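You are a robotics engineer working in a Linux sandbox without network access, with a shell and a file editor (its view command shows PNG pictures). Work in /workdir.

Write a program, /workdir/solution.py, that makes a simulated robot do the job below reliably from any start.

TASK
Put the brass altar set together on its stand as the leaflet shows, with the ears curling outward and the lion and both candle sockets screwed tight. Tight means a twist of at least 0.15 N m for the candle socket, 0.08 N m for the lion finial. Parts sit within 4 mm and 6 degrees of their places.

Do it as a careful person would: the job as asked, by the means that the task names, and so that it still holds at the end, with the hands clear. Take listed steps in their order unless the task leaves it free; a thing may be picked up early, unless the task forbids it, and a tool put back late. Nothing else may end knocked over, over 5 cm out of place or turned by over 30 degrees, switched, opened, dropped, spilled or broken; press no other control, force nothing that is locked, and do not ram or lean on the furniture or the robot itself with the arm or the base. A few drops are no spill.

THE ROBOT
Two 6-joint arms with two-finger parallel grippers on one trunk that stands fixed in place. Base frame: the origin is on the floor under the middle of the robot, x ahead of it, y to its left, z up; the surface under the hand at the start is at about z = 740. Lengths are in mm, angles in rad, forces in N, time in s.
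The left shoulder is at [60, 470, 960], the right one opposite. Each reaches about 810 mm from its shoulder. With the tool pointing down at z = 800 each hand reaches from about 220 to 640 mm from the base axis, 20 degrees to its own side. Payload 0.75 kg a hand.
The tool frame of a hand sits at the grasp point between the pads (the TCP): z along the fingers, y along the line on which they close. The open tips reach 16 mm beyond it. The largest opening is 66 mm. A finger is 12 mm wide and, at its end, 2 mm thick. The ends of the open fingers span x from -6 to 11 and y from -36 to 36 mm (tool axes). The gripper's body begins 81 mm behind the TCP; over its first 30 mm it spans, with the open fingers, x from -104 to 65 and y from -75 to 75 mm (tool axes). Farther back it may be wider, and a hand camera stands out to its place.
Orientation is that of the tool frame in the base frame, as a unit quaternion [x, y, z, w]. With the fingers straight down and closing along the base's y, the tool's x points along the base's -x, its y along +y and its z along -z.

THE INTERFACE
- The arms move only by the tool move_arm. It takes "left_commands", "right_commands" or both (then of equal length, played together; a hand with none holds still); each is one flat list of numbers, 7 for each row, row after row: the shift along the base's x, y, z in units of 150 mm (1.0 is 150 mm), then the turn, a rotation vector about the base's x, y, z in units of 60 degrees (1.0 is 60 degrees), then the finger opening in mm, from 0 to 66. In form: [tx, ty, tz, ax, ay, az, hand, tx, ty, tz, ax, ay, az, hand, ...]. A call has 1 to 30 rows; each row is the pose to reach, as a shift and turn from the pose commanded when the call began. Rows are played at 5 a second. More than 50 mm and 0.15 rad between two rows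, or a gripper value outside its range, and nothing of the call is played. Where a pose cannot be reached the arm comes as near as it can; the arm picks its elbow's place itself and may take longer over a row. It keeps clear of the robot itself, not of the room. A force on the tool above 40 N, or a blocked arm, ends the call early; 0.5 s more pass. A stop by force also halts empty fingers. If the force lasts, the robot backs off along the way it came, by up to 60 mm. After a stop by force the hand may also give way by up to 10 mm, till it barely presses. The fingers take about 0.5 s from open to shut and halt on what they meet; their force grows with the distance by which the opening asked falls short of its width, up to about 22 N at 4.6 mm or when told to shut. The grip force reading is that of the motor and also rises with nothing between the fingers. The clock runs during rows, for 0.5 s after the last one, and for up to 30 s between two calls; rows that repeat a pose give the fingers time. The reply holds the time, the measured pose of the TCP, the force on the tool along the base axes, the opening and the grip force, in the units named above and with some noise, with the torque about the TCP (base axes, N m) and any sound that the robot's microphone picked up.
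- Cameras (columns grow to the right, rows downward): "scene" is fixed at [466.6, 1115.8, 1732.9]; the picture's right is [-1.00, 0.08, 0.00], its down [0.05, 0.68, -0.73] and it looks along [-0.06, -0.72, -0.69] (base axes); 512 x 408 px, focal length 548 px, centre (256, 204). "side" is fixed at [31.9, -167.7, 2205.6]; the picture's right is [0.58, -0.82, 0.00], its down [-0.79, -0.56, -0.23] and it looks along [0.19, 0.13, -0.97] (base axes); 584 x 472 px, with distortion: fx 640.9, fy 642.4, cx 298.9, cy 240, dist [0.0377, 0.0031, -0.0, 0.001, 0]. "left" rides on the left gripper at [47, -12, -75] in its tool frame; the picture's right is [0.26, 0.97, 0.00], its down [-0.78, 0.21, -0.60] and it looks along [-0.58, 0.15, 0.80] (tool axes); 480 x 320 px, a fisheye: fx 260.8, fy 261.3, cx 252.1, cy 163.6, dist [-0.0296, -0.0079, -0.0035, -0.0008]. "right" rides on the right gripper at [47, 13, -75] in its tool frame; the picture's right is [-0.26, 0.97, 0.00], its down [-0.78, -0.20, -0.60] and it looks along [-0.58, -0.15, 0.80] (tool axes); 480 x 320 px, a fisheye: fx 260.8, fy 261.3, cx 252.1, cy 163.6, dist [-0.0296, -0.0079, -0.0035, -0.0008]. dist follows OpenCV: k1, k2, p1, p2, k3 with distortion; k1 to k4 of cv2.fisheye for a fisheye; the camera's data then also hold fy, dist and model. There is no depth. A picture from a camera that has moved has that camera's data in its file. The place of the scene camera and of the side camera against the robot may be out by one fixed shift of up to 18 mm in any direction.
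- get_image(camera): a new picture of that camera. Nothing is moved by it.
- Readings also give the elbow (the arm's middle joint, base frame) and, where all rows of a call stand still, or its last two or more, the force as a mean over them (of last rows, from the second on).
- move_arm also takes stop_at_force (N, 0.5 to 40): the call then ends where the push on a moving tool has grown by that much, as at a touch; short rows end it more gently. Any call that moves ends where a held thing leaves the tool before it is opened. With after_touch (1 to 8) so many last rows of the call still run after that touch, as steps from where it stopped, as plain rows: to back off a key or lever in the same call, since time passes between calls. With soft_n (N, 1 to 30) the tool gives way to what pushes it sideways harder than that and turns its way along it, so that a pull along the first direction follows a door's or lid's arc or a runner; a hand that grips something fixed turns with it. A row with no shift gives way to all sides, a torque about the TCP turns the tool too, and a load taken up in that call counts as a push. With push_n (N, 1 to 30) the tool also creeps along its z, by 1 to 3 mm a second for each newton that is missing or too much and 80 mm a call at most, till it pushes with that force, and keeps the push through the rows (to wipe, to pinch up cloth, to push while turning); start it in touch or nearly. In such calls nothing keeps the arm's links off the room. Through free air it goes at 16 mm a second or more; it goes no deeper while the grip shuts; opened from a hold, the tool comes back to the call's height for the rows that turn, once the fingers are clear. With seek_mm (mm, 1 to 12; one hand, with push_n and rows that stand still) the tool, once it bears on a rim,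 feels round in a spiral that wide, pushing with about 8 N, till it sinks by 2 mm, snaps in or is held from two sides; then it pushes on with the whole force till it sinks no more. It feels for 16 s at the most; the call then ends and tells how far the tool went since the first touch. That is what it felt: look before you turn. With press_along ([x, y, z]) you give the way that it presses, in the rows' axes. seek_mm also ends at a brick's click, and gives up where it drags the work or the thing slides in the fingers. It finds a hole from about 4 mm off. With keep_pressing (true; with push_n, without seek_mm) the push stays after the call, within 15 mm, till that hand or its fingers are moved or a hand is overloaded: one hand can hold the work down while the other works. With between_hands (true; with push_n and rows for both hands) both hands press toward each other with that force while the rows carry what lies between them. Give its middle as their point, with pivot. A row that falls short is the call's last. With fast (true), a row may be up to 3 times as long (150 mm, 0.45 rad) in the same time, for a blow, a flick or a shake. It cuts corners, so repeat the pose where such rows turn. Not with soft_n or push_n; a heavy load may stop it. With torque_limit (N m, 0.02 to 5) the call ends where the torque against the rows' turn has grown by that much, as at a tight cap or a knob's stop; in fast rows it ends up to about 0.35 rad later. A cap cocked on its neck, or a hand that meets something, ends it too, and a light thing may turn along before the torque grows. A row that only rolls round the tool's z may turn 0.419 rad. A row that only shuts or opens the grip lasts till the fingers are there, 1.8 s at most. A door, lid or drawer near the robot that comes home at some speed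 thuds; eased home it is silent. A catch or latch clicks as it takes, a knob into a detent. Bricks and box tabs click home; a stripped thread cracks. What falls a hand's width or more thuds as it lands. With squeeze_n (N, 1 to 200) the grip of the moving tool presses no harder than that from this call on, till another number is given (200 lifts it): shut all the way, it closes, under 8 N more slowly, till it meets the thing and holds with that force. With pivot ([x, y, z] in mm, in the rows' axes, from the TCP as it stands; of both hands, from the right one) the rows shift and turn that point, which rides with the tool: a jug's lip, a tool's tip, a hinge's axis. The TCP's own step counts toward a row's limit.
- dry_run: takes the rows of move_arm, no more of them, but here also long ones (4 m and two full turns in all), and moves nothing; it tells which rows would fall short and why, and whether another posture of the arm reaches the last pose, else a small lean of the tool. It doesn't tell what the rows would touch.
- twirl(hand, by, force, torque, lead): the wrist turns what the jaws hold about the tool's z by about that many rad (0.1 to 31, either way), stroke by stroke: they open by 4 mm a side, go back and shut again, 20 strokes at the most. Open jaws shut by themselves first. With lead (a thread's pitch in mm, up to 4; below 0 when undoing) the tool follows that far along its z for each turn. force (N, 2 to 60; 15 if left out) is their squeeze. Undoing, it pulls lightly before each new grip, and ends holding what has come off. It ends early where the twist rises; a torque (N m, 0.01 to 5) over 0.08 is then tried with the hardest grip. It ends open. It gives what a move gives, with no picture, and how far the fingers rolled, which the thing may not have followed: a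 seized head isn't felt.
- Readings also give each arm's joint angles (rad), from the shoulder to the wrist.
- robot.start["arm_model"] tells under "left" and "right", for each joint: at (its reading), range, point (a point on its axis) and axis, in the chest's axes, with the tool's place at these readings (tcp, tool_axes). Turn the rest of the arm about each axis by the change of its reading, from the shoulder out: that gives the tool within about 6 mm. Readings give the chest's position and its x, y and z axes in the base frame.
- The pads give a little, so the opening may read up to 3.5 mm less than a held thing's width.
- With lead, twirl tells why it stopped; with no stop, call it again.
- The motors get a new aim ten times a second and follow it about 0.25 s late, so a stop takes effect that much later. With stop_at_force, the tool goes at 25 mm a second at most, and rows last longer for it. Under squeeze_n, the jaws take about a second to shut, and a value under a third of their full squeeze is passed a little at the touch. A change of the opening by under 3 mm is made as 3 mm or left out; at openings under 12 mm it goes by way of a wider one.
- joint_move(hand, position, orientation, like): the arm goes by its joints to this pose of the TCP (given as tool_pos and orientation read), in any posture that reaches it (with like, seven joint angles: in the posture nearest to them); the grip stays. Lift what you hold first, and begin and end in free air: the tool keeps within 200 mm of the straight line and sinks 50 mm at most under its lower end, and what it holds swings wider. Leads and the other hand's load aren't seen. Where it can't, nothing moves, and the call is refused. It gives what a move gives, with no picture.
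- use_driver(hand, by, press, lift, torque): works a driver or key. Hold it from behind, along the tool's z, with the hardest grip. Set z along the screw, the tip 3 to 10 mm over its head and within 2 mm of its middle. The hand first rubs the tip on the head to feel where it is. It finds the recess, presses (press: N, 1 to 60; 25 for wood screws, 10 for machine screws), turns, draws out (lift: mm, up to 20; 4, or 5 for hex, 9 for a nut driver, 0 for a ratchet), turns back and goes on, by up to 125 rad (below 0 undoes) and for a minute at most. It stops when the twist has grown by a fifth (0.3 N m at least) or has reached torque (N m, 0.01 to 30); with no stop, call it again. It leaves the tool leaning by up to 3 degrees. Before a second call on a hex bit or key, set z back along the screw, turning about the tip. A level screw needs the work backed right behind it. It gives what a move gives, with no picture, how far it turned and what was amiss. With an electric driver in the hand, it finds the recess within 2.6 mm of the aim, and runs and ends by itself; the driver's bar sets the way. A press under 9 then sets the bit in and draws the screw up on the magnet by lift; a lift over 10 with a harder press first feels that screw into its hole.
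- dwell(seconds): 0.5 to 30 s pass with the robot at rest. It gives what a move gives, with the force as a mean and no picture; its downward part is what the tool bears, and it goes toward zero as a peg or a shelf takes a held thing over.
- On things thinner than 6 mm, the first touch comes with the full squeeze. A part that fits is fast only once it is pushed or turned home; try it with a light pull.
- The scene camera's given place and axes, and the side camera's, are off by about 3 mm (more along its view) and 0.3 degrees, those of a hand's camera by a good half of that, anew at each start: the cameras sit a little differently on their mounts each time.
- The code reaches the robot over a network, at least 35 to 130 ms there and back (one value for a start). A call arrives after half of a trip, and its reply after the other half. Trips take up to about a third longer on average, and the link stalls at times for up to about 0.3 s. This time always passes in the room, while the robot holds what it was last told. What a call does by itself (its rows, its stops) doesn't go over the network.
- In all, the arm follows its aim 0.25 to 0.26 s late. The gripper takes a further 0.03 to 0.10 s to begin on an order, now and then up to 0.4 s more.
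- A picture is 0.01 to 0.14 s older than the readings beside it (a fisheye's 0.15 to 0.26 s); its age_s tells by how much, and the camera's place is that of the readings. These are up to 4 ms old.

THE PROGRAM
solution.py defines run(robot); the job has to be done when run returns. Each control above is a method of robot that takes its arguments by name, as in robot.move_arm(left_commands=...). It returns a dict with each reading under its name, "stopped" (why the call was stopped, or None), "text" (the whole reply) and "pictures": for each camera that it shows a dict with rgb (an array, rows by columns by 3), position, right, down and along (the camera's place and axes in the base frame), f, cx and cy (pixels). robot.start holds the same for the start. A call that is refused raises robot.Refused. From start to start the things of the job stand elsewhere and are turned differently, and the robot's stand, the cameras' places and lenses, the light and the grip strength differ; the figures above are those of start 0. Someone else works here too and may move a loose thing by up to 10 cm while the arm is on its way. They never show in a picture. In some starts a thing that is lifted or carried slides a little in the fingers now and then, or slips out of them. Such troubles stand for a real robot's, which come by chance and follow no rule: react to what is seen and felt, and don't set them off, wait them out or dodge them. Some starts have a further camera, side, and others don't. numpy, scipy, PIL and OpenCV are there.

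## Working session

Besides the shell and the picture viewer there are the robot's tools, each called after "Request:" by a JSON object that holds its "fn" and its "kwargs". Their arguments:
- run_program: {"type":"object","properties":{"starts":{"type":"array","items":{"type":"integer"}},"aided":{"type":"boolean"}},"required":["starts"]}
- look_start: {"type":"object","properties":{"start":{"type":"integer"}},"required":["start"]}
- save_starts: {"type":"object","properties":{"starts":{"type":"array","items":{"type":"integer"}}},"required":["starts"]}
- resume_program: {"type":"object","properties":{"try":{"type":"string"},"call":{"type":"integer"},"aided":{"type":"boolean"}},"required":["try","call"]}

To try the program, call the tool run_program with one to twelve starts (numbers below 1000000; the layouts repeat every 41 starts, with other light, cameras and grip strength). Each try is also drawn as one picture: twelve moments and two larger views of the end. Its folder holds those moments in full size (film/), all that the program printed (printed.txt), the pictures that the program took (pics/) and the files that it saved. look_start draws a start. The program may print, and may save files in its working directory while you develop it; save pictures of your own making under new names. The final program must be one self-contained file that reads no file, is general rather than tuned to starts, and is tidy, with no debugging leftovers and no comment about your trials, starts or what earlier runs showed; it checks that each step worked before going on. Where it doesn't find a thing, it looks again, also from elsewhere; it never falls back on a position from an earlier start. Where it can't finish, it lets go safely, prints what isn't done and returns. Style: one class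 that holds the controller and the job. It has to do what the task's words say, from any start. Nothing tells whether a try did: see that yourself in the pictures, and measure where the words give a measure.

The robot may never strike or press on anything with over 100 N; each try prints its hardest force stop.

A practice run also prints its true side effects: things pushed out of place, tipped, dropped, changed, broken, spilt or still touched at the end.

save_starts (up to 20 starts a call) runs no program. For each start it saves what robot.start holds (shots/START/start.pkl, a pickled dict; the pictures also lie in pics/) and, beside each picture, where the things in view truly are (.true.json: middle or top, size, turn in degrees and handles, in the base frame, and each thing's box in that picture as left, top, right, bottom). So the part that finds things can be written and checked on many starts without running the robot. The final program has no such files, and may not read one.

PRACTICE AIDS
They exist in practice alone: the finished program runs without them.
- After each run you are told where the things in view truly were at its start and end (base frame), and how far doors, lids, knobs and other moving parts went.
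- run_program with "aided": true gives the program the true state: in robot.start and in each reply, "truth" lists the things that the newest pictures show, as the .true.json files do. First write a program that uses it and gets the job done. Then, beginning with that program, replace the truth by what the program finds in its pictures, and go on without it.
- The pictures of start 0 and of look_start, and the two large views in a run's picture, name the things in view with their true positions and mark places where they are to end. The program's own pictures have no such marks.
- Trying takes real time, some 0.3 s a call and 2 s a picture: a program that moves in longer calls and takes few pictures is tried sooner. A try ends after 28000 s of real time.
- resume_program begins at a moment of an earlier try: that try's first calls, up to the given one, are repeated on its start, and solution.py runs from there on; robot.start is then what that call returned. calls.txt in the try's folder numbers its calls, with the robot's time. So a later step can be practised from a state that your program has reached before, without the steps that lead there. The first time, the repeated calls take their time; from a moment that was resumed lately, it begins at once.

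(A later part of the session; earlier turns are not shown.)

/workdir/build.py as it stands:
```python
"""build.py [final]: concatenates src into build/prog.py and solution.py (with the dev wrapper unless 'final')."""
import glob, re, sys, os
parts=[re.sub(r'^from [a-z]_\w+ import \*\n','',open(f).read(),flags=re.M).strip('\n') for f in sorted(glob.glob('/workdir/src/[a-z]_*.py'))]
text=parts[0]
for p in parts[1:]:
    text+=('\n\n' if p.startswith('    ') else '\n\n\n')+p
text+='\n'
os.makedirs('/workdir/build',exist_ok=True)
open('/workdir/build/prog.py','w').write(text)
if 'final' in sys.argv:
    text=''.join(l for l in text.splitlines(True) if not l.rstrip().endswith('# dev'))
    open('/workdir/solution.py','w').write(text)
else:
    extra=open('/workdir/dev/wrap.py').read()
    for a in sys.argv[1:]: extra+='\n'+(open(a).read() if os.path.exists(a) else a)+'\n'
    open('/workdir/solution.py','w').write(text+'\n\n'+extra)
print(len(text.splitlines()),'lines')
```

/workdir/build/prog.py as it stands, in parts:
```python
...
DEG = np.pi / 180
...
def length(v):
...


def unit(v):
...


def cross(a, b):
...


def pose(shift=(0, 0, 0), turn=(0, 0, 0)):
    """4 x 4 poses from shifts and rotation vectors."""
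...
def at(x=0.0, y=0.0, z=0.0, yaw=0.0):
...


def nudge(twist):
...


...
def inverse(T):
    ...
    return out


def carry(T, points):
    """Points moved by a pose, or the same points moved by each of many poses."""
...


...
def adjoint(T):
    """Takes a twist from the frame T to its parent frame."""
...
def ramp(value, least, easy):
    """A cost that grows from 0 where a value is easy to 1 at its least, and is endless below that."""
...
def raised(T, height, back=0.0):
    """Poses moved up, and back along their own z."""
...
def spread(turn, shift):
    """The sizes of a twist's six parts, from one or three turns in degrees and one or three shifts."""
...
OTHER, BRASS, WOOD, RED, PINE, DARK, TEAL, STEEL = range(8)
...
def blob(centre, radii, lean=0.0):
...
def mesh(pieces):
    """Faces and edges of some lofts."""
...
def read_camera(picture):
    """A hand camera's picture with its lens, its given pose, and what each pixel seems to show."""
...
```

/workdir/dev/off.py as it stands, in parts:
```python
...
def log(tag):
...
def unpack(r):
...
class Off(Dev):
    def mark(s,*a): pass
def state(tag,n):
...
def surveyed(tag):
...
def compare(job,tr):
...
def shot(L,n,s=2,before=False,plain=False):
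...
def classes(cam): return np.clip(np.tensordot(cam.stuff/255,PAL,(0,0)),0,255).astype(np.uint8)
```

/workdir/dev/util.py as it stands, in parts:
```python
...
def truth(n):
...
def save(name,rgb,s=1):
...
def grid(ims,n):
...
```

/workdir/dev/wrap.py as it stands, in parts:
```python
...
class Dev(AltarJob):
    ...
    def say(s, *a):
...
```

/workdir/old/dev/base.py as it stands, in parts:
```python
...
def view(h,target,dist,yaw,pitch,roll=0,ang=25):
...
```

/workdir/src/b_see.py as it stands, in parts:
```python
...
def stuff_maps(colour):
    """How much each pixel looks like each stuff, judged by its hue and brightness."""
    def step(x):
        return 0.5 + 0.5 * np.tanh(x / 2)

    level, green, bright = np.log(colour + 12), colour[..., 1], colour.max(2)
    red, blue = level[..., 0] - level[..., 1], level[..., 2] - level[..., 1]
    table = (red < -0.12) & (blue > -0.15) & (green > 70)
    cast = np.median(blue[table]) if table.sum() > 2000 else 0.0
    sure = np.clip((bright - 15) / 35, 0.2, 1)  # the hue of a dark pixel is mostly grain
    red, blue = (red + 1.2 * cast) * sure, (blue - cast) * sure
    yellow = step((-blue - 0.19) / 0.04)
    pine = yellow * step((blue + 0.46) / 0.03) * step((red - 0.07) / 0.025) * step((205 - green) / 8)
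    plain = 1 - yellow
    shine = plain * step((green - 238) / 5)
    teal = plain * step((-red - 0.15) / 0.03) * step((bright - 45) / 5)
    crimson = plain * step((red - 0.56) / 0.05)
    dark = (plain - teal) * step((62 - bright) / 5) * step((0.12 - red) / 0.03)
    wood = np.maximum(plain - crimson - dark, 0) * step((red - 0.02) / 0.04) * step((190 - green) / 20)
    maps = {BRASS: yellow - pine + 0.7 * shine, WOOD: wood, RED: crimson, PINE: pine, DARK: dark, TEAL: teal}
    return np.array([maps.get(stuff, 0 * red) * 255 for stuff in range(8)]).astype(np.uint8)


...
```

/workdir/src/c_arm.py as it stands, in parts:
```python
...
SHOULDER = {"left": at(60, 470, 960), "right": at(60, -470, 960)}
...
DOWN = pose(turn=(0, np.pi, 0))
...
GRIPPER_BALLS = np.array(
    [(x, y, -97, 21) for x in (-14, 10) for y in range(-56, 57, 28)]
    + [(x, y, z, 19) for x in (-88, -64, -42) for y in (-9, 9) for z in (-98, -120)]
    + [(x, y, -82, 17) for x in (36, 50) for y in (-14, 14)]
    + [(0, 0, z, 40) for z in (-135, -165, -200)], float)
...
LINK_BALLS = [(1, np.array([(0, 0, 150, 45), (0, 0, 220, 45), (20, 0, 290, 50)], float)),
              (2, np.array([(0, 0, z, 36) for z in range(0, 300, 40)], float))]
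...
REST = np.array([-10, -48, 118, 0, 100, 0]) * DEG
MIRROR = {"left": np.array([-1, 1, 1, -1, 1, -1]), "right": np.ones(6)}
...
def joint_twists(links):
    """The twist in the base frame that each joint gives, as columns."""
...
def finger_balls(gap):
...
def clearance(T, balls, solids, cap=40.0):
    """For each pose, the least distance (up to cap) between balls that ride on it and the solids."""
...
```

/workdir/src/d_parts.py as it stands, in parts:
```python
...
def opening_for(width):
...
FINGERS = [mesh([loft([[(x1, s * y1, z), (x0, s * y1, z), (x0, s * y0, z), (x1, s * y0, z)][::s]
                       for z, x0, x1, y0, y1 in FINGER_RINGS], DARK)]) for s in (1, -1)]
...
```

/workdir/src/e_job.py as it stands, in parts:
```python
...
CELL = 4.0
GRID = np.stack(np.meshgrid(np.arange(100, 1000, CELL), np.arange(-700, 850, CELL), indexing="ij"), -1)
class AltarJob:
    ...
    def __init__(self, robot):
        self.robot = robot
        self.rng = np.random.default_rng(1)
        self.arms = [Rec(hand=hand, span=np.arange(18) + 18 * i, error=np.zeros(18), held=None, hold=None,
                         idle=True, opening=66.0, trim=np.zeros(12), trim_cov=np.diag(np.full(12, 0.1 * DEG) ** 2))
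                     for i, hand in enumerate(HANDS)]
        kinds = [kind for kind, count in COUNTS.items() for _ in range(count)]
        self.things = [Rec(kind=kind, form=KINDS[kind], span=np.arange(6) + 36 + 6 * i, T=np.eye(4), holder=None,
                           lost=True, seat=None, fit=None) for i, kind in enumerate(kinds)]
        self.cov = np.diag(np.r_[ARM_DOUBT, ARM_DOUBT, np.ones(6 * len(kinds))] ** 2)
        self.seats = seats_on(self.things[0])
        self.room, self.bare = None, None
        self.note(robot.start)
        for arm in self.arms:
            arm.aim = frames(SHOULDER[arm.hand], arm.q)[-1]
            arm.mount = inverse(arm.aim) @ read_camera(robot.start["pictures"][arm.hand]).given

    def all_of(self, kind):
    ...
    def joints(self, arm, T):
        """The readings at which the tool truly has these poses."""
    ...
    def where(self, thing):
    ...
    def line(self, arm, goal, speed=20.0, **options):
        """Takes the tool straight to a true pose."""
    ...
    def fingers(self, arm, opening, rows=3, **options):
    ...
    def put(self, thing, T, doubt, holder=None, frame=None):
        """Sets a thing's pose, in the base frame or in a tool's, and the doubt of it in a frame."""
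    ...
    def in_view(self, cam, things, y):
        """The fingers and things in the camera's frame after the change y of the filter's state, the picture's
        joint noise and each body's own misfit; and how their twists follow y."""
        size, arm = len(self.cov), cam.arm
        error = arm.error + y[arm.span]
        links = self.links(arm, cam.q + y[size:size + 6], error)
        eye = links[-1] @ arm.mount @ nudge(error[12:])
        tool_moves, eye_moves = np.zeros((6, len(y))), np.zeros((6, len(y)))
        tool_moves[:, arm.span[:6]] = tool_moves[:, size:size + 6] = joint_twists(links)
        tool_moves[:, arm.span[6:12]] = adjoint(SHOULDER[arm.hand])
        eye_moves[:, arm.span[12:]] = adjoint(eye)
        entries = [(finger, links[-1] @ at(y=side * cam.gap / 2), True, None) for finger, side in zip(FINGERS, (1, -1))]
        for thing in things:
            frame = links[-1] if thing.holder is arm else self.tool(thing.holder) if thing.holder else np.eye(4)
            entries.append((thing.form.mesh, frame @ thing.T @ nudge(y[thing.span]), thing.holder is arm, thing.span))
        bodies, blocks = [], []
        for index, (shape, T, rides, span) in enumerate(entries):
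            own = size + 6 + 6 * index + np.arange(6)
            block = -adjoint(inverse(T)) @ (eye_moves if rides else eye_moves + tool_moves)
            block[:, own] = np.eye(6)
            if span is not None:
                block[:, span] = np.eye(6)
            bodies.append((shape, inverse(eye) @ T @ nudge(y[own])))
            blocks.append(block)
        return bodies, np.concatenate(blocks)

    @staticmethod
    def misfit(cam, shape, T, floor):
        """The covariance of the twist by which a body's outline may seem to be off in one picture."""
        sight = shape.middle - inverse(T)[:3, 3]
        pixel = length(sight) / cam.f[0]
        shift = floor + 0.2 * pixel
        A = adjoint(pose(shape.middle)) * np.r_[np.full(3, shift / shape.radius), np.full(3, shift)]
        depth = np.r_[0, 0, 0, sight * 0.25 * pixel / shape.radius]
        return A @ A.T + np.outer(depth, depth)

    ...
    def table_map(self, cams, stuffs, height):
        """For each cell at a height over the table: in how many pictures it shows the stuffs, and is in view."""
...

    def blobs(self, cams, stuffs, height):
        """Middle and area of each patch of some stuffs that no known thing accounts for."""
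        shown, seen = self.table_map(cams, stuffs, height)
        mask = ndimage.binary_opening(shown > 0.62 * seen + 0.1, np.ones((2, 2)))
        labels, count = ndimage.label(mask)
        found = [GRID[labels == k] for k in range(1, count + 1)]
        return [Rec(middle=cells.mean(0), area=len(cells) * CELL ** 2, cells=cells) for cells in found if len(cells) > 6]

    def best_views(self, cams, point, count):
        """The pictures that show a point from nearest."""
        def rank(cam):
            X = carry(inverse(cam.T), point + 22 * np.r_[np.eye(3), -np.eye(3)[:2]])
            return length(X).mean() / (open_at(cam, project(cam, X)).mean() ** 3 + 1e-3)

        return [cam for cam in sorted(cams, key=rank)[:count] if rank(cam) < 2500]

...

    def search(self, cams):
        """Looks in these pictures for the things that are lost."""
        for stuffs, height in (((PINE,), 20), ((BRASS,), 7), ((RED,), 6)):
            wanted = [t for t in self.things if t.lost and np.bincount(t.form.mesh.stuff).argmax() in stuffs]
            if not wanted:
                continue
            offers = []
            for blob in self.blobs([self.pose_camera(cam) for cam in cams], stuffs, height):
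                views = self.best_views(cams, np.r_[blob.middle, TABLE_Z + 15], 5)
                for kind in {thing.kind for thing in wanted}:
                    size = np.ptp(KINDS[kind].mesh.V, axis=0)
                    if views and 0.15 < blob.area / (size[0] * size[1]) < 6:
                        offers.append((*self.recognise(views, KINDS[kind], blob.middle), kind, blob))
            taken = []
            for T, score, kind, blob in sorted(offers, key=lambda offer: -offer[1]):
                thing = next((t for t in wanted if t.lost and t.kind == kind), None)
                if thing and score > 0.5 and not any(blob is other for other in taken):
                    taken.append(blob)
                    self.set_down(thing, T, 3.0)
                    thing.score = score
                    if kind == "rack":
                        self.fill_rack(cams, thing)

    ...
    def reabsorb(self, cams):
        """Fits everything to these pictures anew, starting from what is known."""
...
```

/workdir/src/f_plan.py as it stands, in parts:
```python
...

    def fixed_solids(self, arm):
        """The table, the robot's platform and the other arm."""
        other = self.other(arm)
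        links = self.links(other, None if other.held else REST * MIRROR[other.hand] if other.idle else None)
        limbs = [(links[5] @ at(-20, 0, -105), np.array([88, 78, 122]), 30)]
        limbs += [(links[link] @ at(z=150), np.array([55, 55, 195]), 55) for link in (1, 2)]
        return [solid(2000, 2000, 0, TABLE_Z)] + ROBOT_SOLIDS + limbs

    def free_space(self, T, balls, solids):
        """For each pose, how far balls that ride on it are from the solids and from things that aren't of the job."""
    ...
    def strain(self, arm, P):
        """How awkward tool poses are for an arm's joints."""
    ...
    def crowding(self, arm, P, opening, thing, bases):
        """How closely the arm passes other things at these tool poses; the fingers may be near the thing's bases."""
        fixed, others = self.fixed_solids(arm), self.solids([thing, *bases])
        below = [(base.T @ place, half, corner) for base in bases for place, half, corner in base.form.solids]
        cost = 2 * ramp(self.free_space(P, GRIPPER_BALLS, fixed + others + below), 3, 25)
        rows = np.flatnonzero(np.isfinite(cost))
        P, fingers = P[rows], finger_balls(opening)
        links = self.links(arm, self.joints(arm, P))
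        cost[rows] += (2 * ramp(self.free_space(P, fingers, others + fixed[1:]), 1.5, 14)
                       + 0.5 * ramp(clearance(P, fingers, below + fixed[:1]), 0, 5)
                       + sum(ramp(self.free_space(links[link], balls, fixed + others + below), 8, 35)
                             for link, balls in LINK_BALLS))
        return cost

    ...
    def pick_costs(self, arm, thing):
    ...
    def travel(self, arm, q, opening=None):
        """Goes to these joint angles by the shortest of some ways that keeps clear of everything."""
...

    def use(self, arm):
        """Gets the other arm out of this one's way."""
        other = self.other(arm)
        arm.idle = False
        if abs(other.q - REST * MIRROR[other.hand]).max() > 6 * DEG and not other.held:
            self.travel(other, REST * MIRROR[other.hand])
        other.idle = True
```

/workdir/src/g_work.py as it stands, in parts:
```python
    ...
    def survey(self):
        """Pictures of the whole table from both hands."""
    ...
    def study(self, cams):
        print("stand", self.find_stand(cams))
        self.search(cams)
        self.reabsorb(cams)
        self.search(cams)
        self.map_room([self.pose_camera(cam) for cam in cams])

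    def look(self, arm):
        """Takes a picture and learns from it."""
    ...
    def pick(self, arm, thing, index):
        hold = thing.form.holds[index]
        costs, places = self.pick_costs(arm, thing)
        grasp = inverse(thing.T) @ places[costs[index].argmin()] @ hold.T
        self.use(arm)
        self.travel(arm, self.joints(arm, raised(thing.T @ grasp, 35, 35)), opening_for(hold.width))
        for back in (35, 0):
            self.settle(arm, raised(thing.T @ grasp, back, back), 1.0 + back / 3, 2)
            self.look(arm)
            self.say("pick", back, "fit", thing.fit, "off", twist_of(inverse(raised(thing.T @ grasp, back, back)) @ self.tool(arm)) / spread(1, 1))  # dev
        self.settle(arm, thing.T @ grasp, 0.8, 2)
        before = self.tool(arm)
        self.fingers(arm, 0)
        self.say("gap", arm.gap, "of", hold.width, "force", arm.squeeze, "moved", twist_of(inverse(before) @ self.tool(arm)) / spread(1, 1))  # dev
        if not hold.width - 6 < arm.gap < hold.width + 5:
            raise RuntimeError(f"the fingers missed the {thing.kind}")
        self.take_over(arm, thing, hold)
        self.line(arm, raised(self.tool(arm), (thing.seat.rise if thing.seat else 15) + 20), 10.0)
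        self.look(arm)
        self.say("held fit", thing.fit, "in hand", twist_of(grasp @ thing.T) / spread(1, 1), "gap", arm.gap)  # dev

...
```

View /workdir/v/a.png

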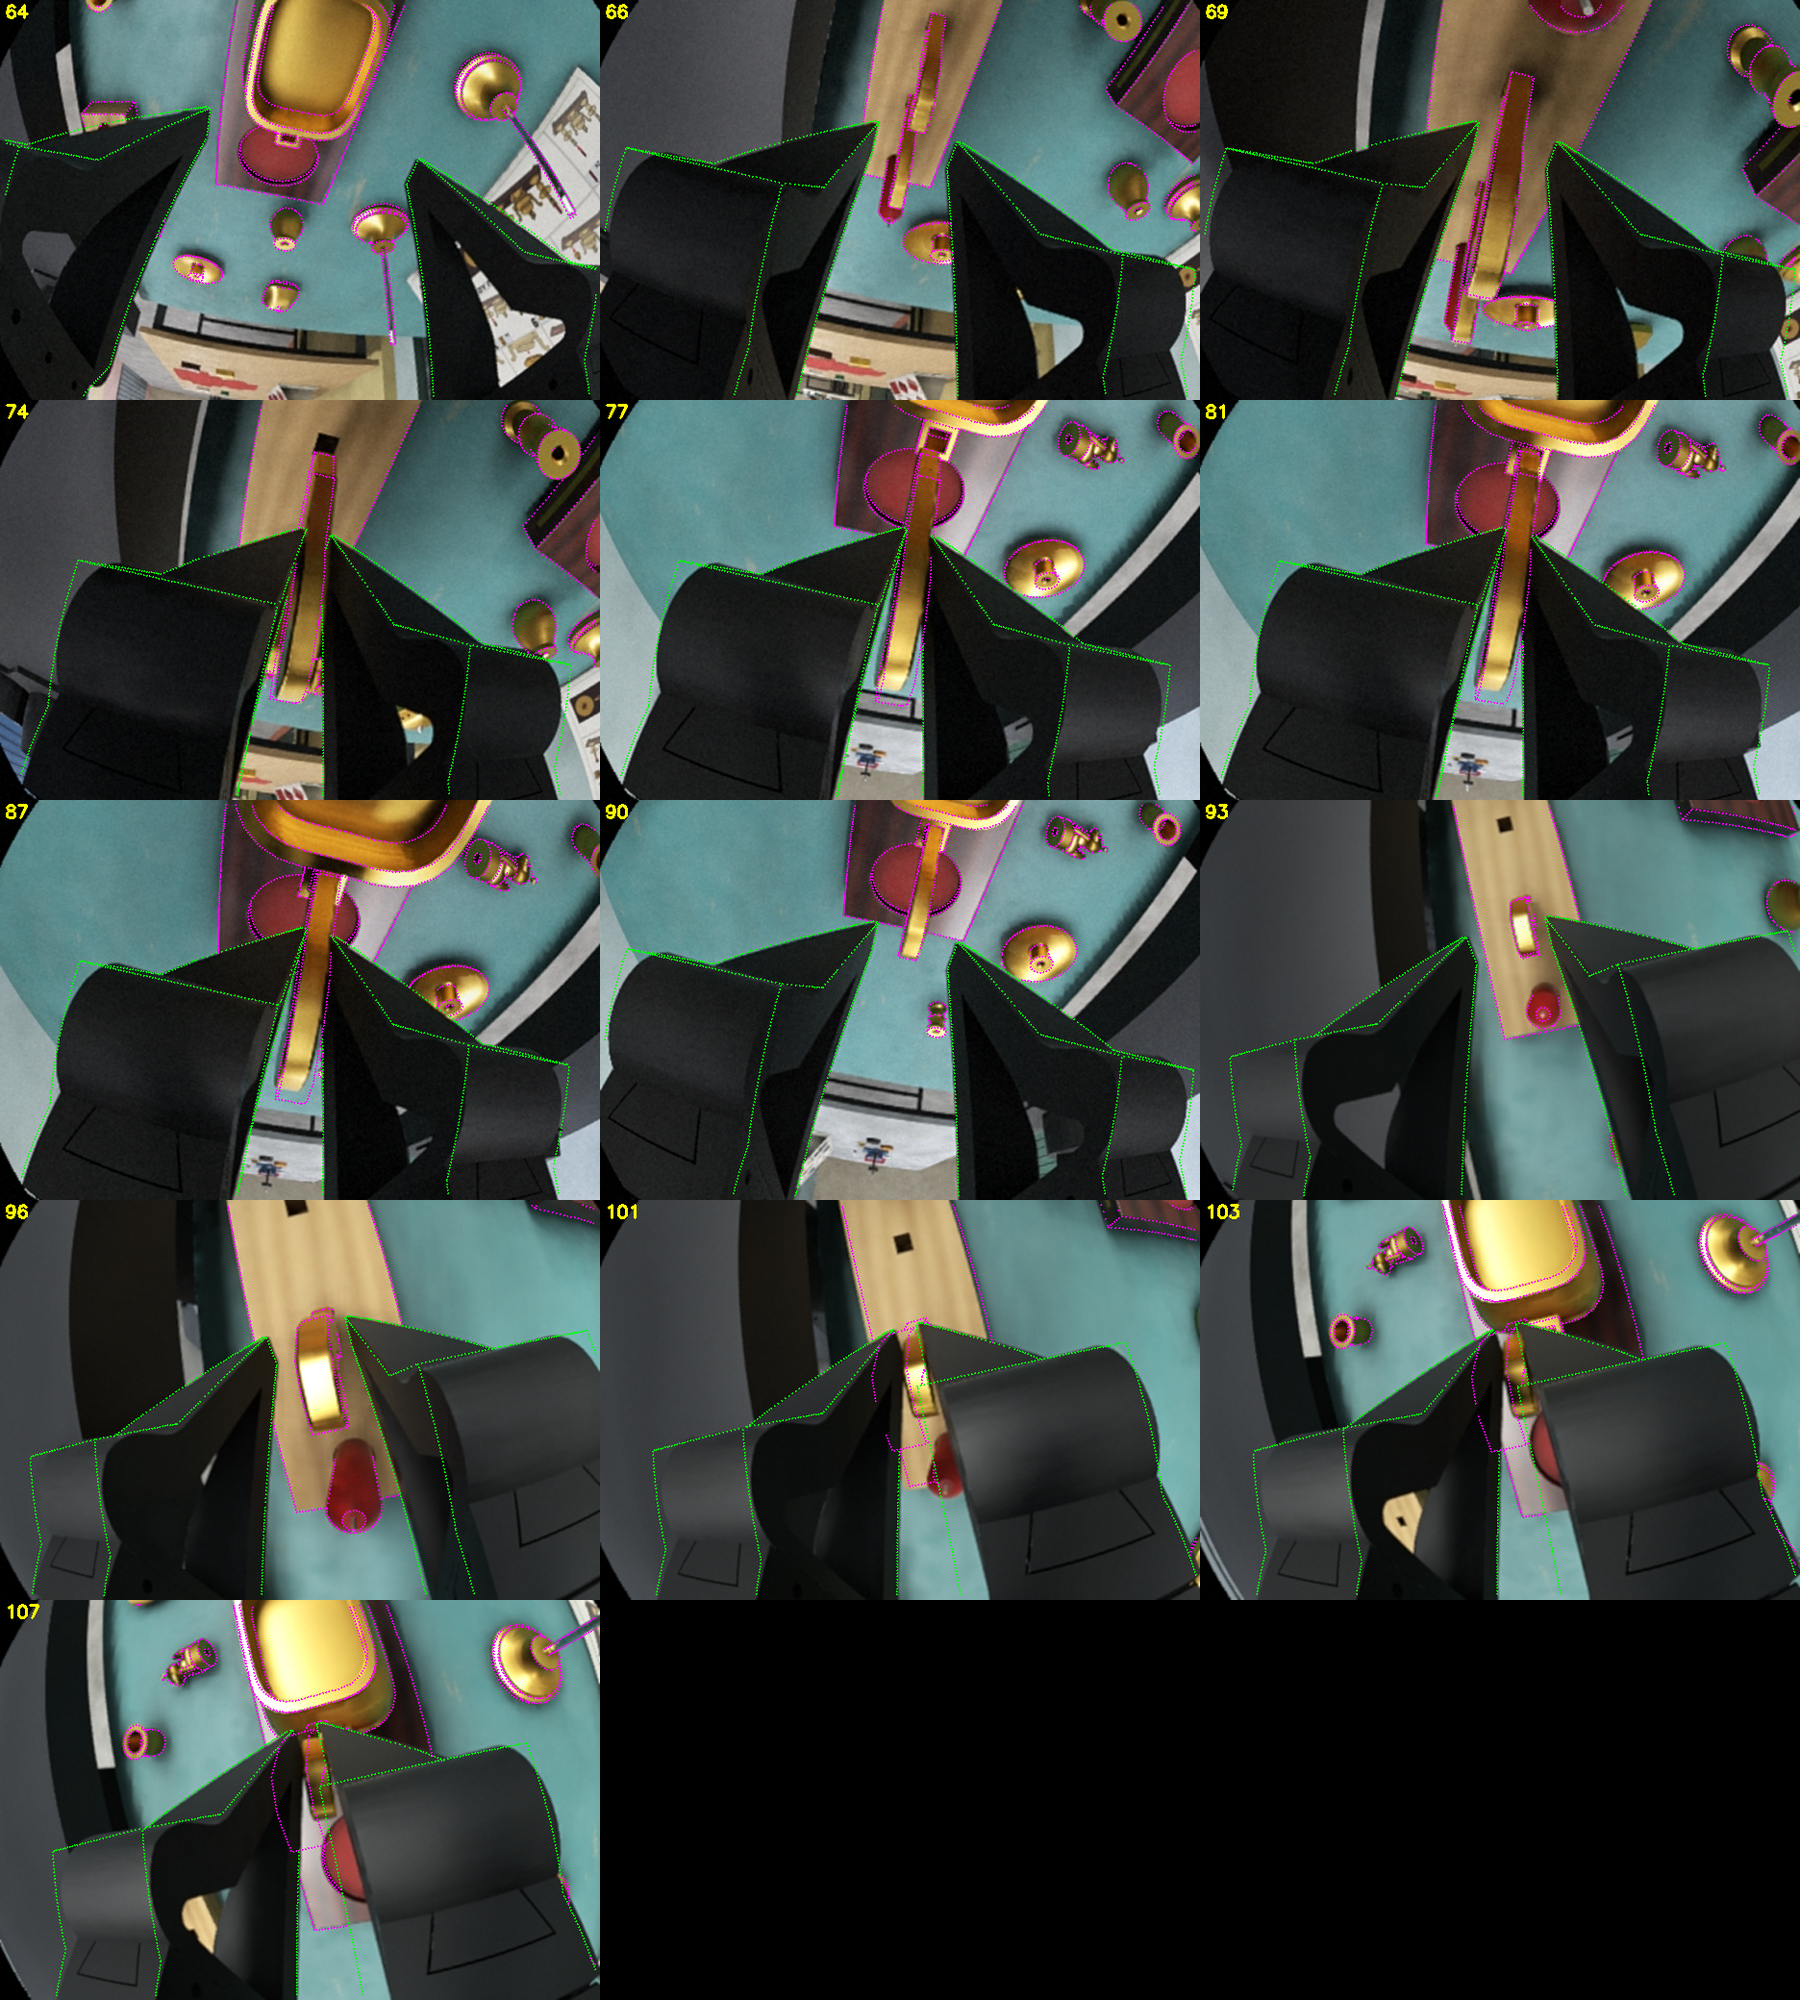

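```bash
cd /workdir/dev; cat > t1.py <<'EOF'
from off import *
job=state('012_start12',38); print(compare(job,truth(12)))
print('  ',*[f"{t.kind[:3]} {getattr(t,'score',0):.2f}" for t in job.things])
L=log('012_start12'); ims=[]
for k in (15,22,24,26,34,38):
    p=list(unpack(L[0][k][2])['pictures'].values())[0]; ims+=[shot(L,k,1),classes(read_camera(p))]
save('a.png',grid(ims,4))
EOF
python t1.py
```

```text
shift [1.6 2.7] dyaw 0.18  rack:LOST bur:0.7 ear:LOST ear:LOST lid:1.2 foo:1.4 foo:0.6 bal:0.7 bal:1.0 cat:0.8 cat:1.2 sle:1.2 sle:1.4 soc:350.6 soc:0.8 candle:LOST candle:LOST
   sta 0.00 rac 0.00 bur 0.61 ear 0.00 ear 0.00 lid 0.83 lio 0.61 foo 0.76 foo 0.70 bal 0.85 bal 0.82 cat 0.69 cat 0.68 sle 0.79 sle 0.71 soc 0.84 soc 0.76 can 0.00 can 0.00
```

View /workdir/v/a.png

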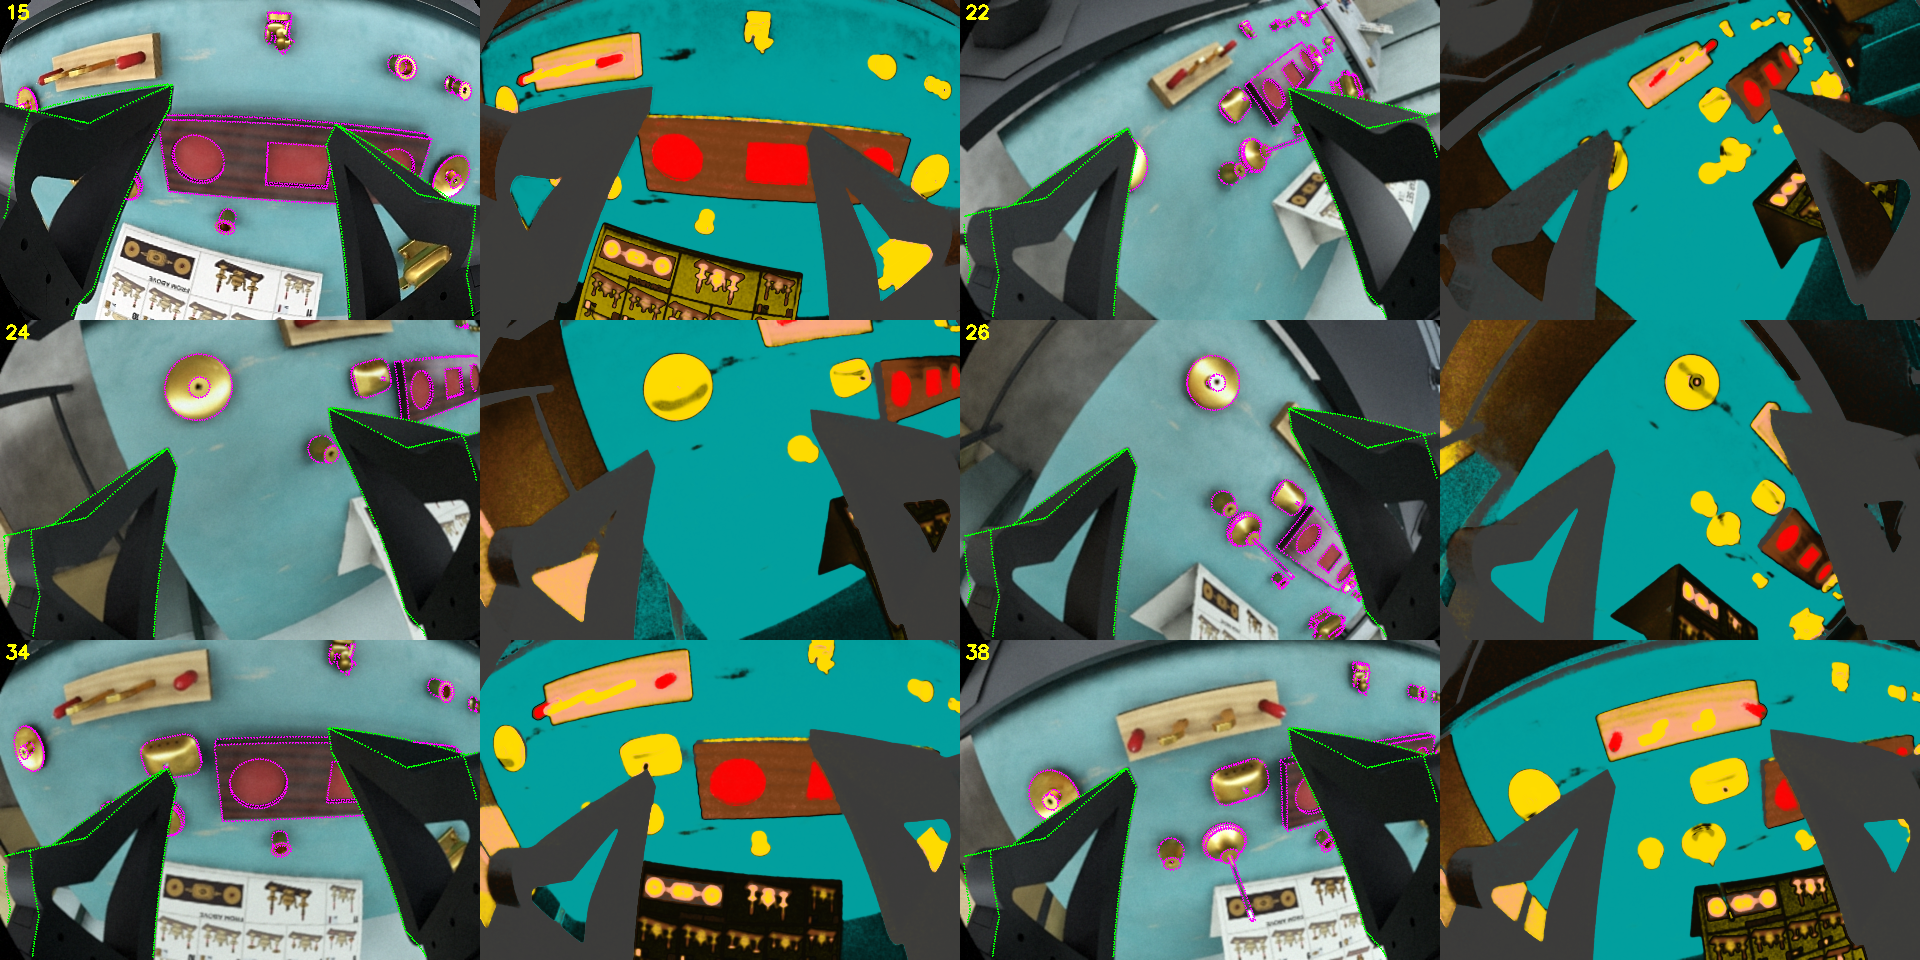

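```bash
cd /workdir; python - <<'EOF'
s=open('/workdir/src/b_see.py').read()
s=s.replace("PINE: pine, DARK","PINE: yellow, DARK")
s=s.replace('''"""How much each pixel looks like each stuff, judged by its hue and brightness."""''','''"""How much each pixel looks like each stuff, judged by its hue and brightness. Brass passes for pine, too."""''')
open('/workdir/src/b_see.py','w').write(s)

s=open('/workdir/src/e_job.py').read()
old=s[s.index("        size, arm = len(self.cov), cam.arm\n        error = arm.error + y[arm.span]"):s.index("    @staticmethod\n    def misfit")]
s=s.replace(old,'''        size, arm = len(self.cov), cam.arm
        carriers = {None: (np.eye(4), np.zeros((6, len(y))))}
        for holder in self.arms:
            q = cam.q + y[size:size + 6] if holder is arm else holder.q
            links, moves = self.links(holder, q, holder.error + y[holder.span]), np.zeros((6, len(y)))
            moves[:, holder.span[:12]] = np.c_[joint_twists(links), adjoint(SHOULDER[holder.hand])]
            moves[:, size:size + 6] = joint_twists(links) * (holder is arm)
            carriers[holder.hand] = links[-1], moves
        tool, eye_moves = carriers[arm.hand][0], carriers[arm.hand][1].copy()
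        eye = tool @ arm.mount @ nudge((arm.error + y[arm.span])[12:])
        eye_moves[:, arm.span[12:]] = adjoint(eye)
        entries = [(finger, arm.hand, at(y=side * cam.gap / 2), None) for finger, side in zip(FINGERS, (1, -1))]
        entries += [(t.form.mesh, t.holder and t.holder.hand, t.T @ nudge(y[t.span]), t.span) for t in things]
        bodies, blocks = [], []
        for index, (shape, hand, T, span) in enumerate(entries):
            T, own = carriers[hand][0] @ T, size + 6 + 6 * index + np.arange(6)
            block = adjoint(inverse(T)) @ (carriers[hand][1] - eye_moves)
            block[:, own] = np.eye(6)
            if span is not None:
                block[:, span] = np.eye(6)
            bodies.append((shape, inverse(eye) @ T @ nudge(y[own])))
            blocks.append(block)
        return bodies, np.concatenate(blocks)

''')
old=s[s.index("    def blobs("):s.index("    def best_views(")]
s=s.replace(old,'''    def blobs(self, cams, stuffs, height, split):
        """Middle and area of each patch of some stuffs that no known thing accounts for, or of each of its lobes."""
        shown, seen = self.table_map(cams, stuffs, height)
        mask = ndimage.binary_opening(shown > 0.62 * seen + 0.1, np.ones((2, 2)))
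        labels, count = ndimage.label(mask)
        if split and count:
            depth = ndimage.gaussian_filter(ndimage.distance_transform_edt(mask), 1.0)
            peaks, count = ndimage.label(mask & (depth == ndimage.maximum_filter(depth, 5)))
            labels = peaks[tuple(ndimage.distance_transform_edt(peaks == 0, return_indices=True)[1])] * mask
        found = [GRID[labels == k] for k in range(1, count + 1)]
        return [Rec(middle=cells.mean(0), area=len(cells) * CELL ** 2) for cells in found if len(cells) > 6]

''')
s=s.replace('''    def search(self, cams):
        """Looks in these pictures for the things that are lost."""
        for stuffs, height in (((PINE,), 20), ((BRASS,), 7), ((RED,), 6)):
            wanted = [t for t in self.things if t.lost and np.bincount(t.form.mesh.stuff).argmax() in stuffs]''','''    def search(self, cams, split=False):
        """Looks in these pictures for the things that are lost."""
        for stuffs, height in (((PINE, RED), 20), ((BRASS,), 7), ((RED,), 6)):
            wanted = [t for t in self.things if t.lost and np.bincount(t.form.mesh.stuff).argmax() == stuffs[0]]''')
s=s.replace("for cam in cams], stuffs, height):\n                views","for cam in cams], stuffs, height, split):\n                views")
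s=s.replace("if views and 0.15 < blob.area / (size[0] * size[1]) < 6:","if views and (0.5 if kind == \"rack\" else 0.15) < blob.area / (size[0] * size[1]) < 6:")
s=s.replace("hold=None,\n                         idle=True, opening","hold=None,\n                         opening")
open('/workdir/src/e_job.py','w').write(s)

s=open('/workdir/src/f_plan.py').read()
s=s.replace('''    def fixed_solids(self, arm):
        """The table, the robot's platform and the other arm."""
        other = self.other(arm)
        links = self.links(other, None if other.held else REST * MIRROR[other.hand] if other.idle else None)''','''    def fixed_solids(self, arm, parked=False):
        """The table, the robot's platform and the other arm, as it stands or at its rest."""
        other = self.other(arm)
        links = self.links(other, REST * MIRROR[other.hand] if parked else None)''')
s=s.replace("fixed, others = self.fixed_solids(arm), self.solids([thing, *bases])","fixed, others = self.fixed_solids(arm, True), self.solids([thing, *bases])")
old=s[s.index("    def use(self, arm):"):]
s=s.replace(old,'''    def park(self, arm):
        if abs(arm.q - REST * MIRROR[arm.hand]).max() > 6 * DEG:
            self.travel(arm, REST * MIRROR[arm.hand])

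    def viewpoint(self, arm, points, taste, nearest=150.0):
        """Joint angles at which an arm's camera has a free view of some points; taste gives the cost of each
        line of sight. None if there is no such view."""
        count, middle = 6000, np.mean(points, 0)
        sight = unit(self.rng.normal(size=(count, 3)))
        sight[:, 2] = -abs(sight[:, 2])
        far = self.rng.uniform(nearest, nearest + 300, count)
        right = unit(cross(sight, self.rng.normal(size=(count, 3))))
        eye = pose(middle - far[:, None] * sight)
        eye[:, :3, :3] = np.stack([right, cross(sight, right), sight], -1)
        P = eye @ pose(turn=(-12 * DEG, 0, 0)) @ inverse(arm.mount)
        cost = 0.5 * self.strain(arm, P) + far / 100 + taste(sight)
        order = np.argsort(cost)[:400]
        order = order[np.isfinite(cost[order])]
        P, eye, cost = P[order], eye[order, :3, 3], cost[order]
        solids, q = self.solids() + self.fixed_solids(arm), self.joints(arm, P)
        links, other = self.links(arm, q), self.other(arm)
        for link, balls in LINK_BALLS + [(5, np.r_[GRIPPER_BALLS, finger_balls(66)])]:
            cost += ramp(self.free_space(links[link], balls, solids), 22, 40)
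        balls = np.r_[GRIPPER_BALLS, finger_balls(other.gap)]
        spots = carry(self.tool(other), balls[:, :3])
        for point in points:
            rays = unit(eye - point)
            reach = np.clip((spots - point) @ rays.T, 0, 500)
            miss = length((spots - point)[:, None] - reach[..., None] * rays) - balls[:, 3:]
            marks = pose(point + rays[:, None] * np.arange(12, 150, 6)[:, None])
            hidden = (miss.min(0) < 3) | (clearance(marks, np.zeros((1, 4)), self.solids(), 5.0).min(1) < 0)
            cost += 6.0 * hidden / len(points)
        return q[cost.argmin()] if np.isfinite(cost).any() else None
''')
open('/workdir/src/f_plan.py','w').write(s)
s=open('/workdir/src/g_work.py').read()
s=s.replace("self.use(arm)","self.park(self.other(arm))").replace("""        self.reabsorb(cams)
        self.search(cams)""","""        self.reabsorb(cams)
        self.search(cams)
        self.search(cams, split=True)""")
open('/workdir/src/g_work.py','w').write(s)
EOF
cat > dev/x_views.py <<'EOF'
def work(s):
    s.study(s.survey()); s.mark('studied')
    for kind,pred in (('lion',lambda h:0.5<h.cost<1.3),('ear',lambda h:h.width==12 and h.cost<1.0),('lid',lambda h:h.width>50),('candle',lambda h:True),('socket',lambda h:True)):
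        best=None
        for t in s.all_of(kind):
            for arm in s.arms:
                c=s.pick_costs(arm,t)[0].min(1)+np.array([h.cost+(0 if pred(h) else 50) for h in t.form.holds])
                if best is None or c.min()<best[0]: best=(c.min(),t,arm,c.argmin())
        c,t,arm,h=best; print(kind,c,arm.hand,h)
        if c>60: continue
        s.pick(arm,t,h); other=s.other(arm); q0=arm.q.copy(); T0=s.tool(arm); s.mark('held '+kind)
        places=at(380,0,930,np.arange(24)*15*DEG)@inverse(t.T)
        st=s.strain(arm,places); used=[]
        for rep in range(2 if kind in('lion','ear') else 1):
            k=(st+(0 if rep==0 else 3*np.cos((np.arange(24)-k)*15*DEG))).argmin()
            s.park(other); s.travel(arm,s.joints(arm,places[k])); s.look(arm)
            W=s.where(t); V=t.form.mesh.V; pts=carry(W,[(0,0,0),(0,0,V[:,2].max()),t.form.mesh.middle+(0,0,0.)])
            for v in range(4 if kind in('lion','ear') else 3):
                def taste(d):
                    l=d@W[:3,:3]; c=1.5*abs(l[:,2])+sum(3*np.exp(-(1-l@u)/0.12) for u in used)
                    return c+(2*(1-abs(l[:,1])) if kind=='ear' and v<2 else 0)
                q=s.viewpoint(other,pts,taste,120)
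                if q is None: continue
                s.travel(other,q,66); cam=s.look(other); used.append(unit(pts.mean(0)-cam.T[:3,3])@W[:3,:3]); s.say('view',kind,used[-1],length(pts.mean(0)-cam.T[:3,3]).round(),t.fit)
        s.mark('viewed '+kind); s.park(other); s.travel(arm,q0)
        for g in (0,):
            s.line(arm,raised(T0,-36),6.0)
        W=s.where(t); s.fingers(arm,opening_for(arm.hold.width)); arm.held=None; s.put(t,W,spread(2,2)); s.line(arm,raised(s.tool(arm),35,35)); s.look(arm)
    for arm in s.arms:
        s.park(s.other(arm)); s.travel(arm,s.joints(arm,at(400,250*(1 if arm.hand=='left' else -1),930)@pose(turn=(0,.4,0))@DOWN))
        for g in (66,54,40,26,14,0):
            s.fingers(arm,g,5); s.look(arm)
Dev.work=work
EOF
python build.py dev/x_views.py; cd dev; cat > t1.py <<'EOF'
from off import *
for tag,n in (('012_start12',12),('011_start17',17)):
    t=time.time(); job,cams=surveyed(tag); job.study(cams); print(n,compare(job,truth(int(n))),time.time()-t)
    print('  ',*[f"{t.kind[:3]} {getattr(t,'score',0):.2f}" for t in job.things])
t=time.time();print(job.viewpoint(job.arms[0],np.array([[400,0,900.],[400,0,950]]),lambda d:0),time.time()-t)
EOF
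python t1.py
```

```text
1432 lines
stand True
12 shift [1.6 2.8] dyaw 0.19  bur:0.7 ear:0.8 ear:1.2 lid:1.1 foo:1.3 foo:0.5 bal:0.6 bal:0.9 cat:0.7 cat:1.1 sle:1.1 sle:1.3 soc:350.6 soc:0.8 can:0.6 can:0.6 20.293848037719727
   sta 0.00 rac 0.71 bur 0.62 ear 0.68 ear 0.64 lid 0.82 lio 0.62 foo 0.75 foo 0.70 bal 0.85 bal 0.83 cat 0.69 cat 0.69 sle 0.78 sle 0.71 soc 0.84 soc 0.76 can 0.52 can 0.49
stand True
17 shift [-4.3 -1.9] dyaw 0.14  bur:2.3 ear:2.7 ear:2.3 lid:1.5 foo:0.2 foo:2.5 bal:2.3 bal:1.4 cat:2.3 cat:1.6 sle:2.1 sle:2.2 soc:438.3 soc:1.4 can:1.8 can:2.3 20.582021951675415
   sta 0.00 rac 0.69 bur 0.75 ear 0.73 ear 0.69 lid 0.77 lio 0.59 foo 0.73 foo 0.64 bal 0.91 bal 0.84 cat 0.73 cat 0.69 sle 0.82 sle 0.75 soc 0.78 soc 0.70 can 0.61 can 0.47
[-1.03  0.3   1.6   0.27  0.71 -0.31] 0.04668307304382324
```

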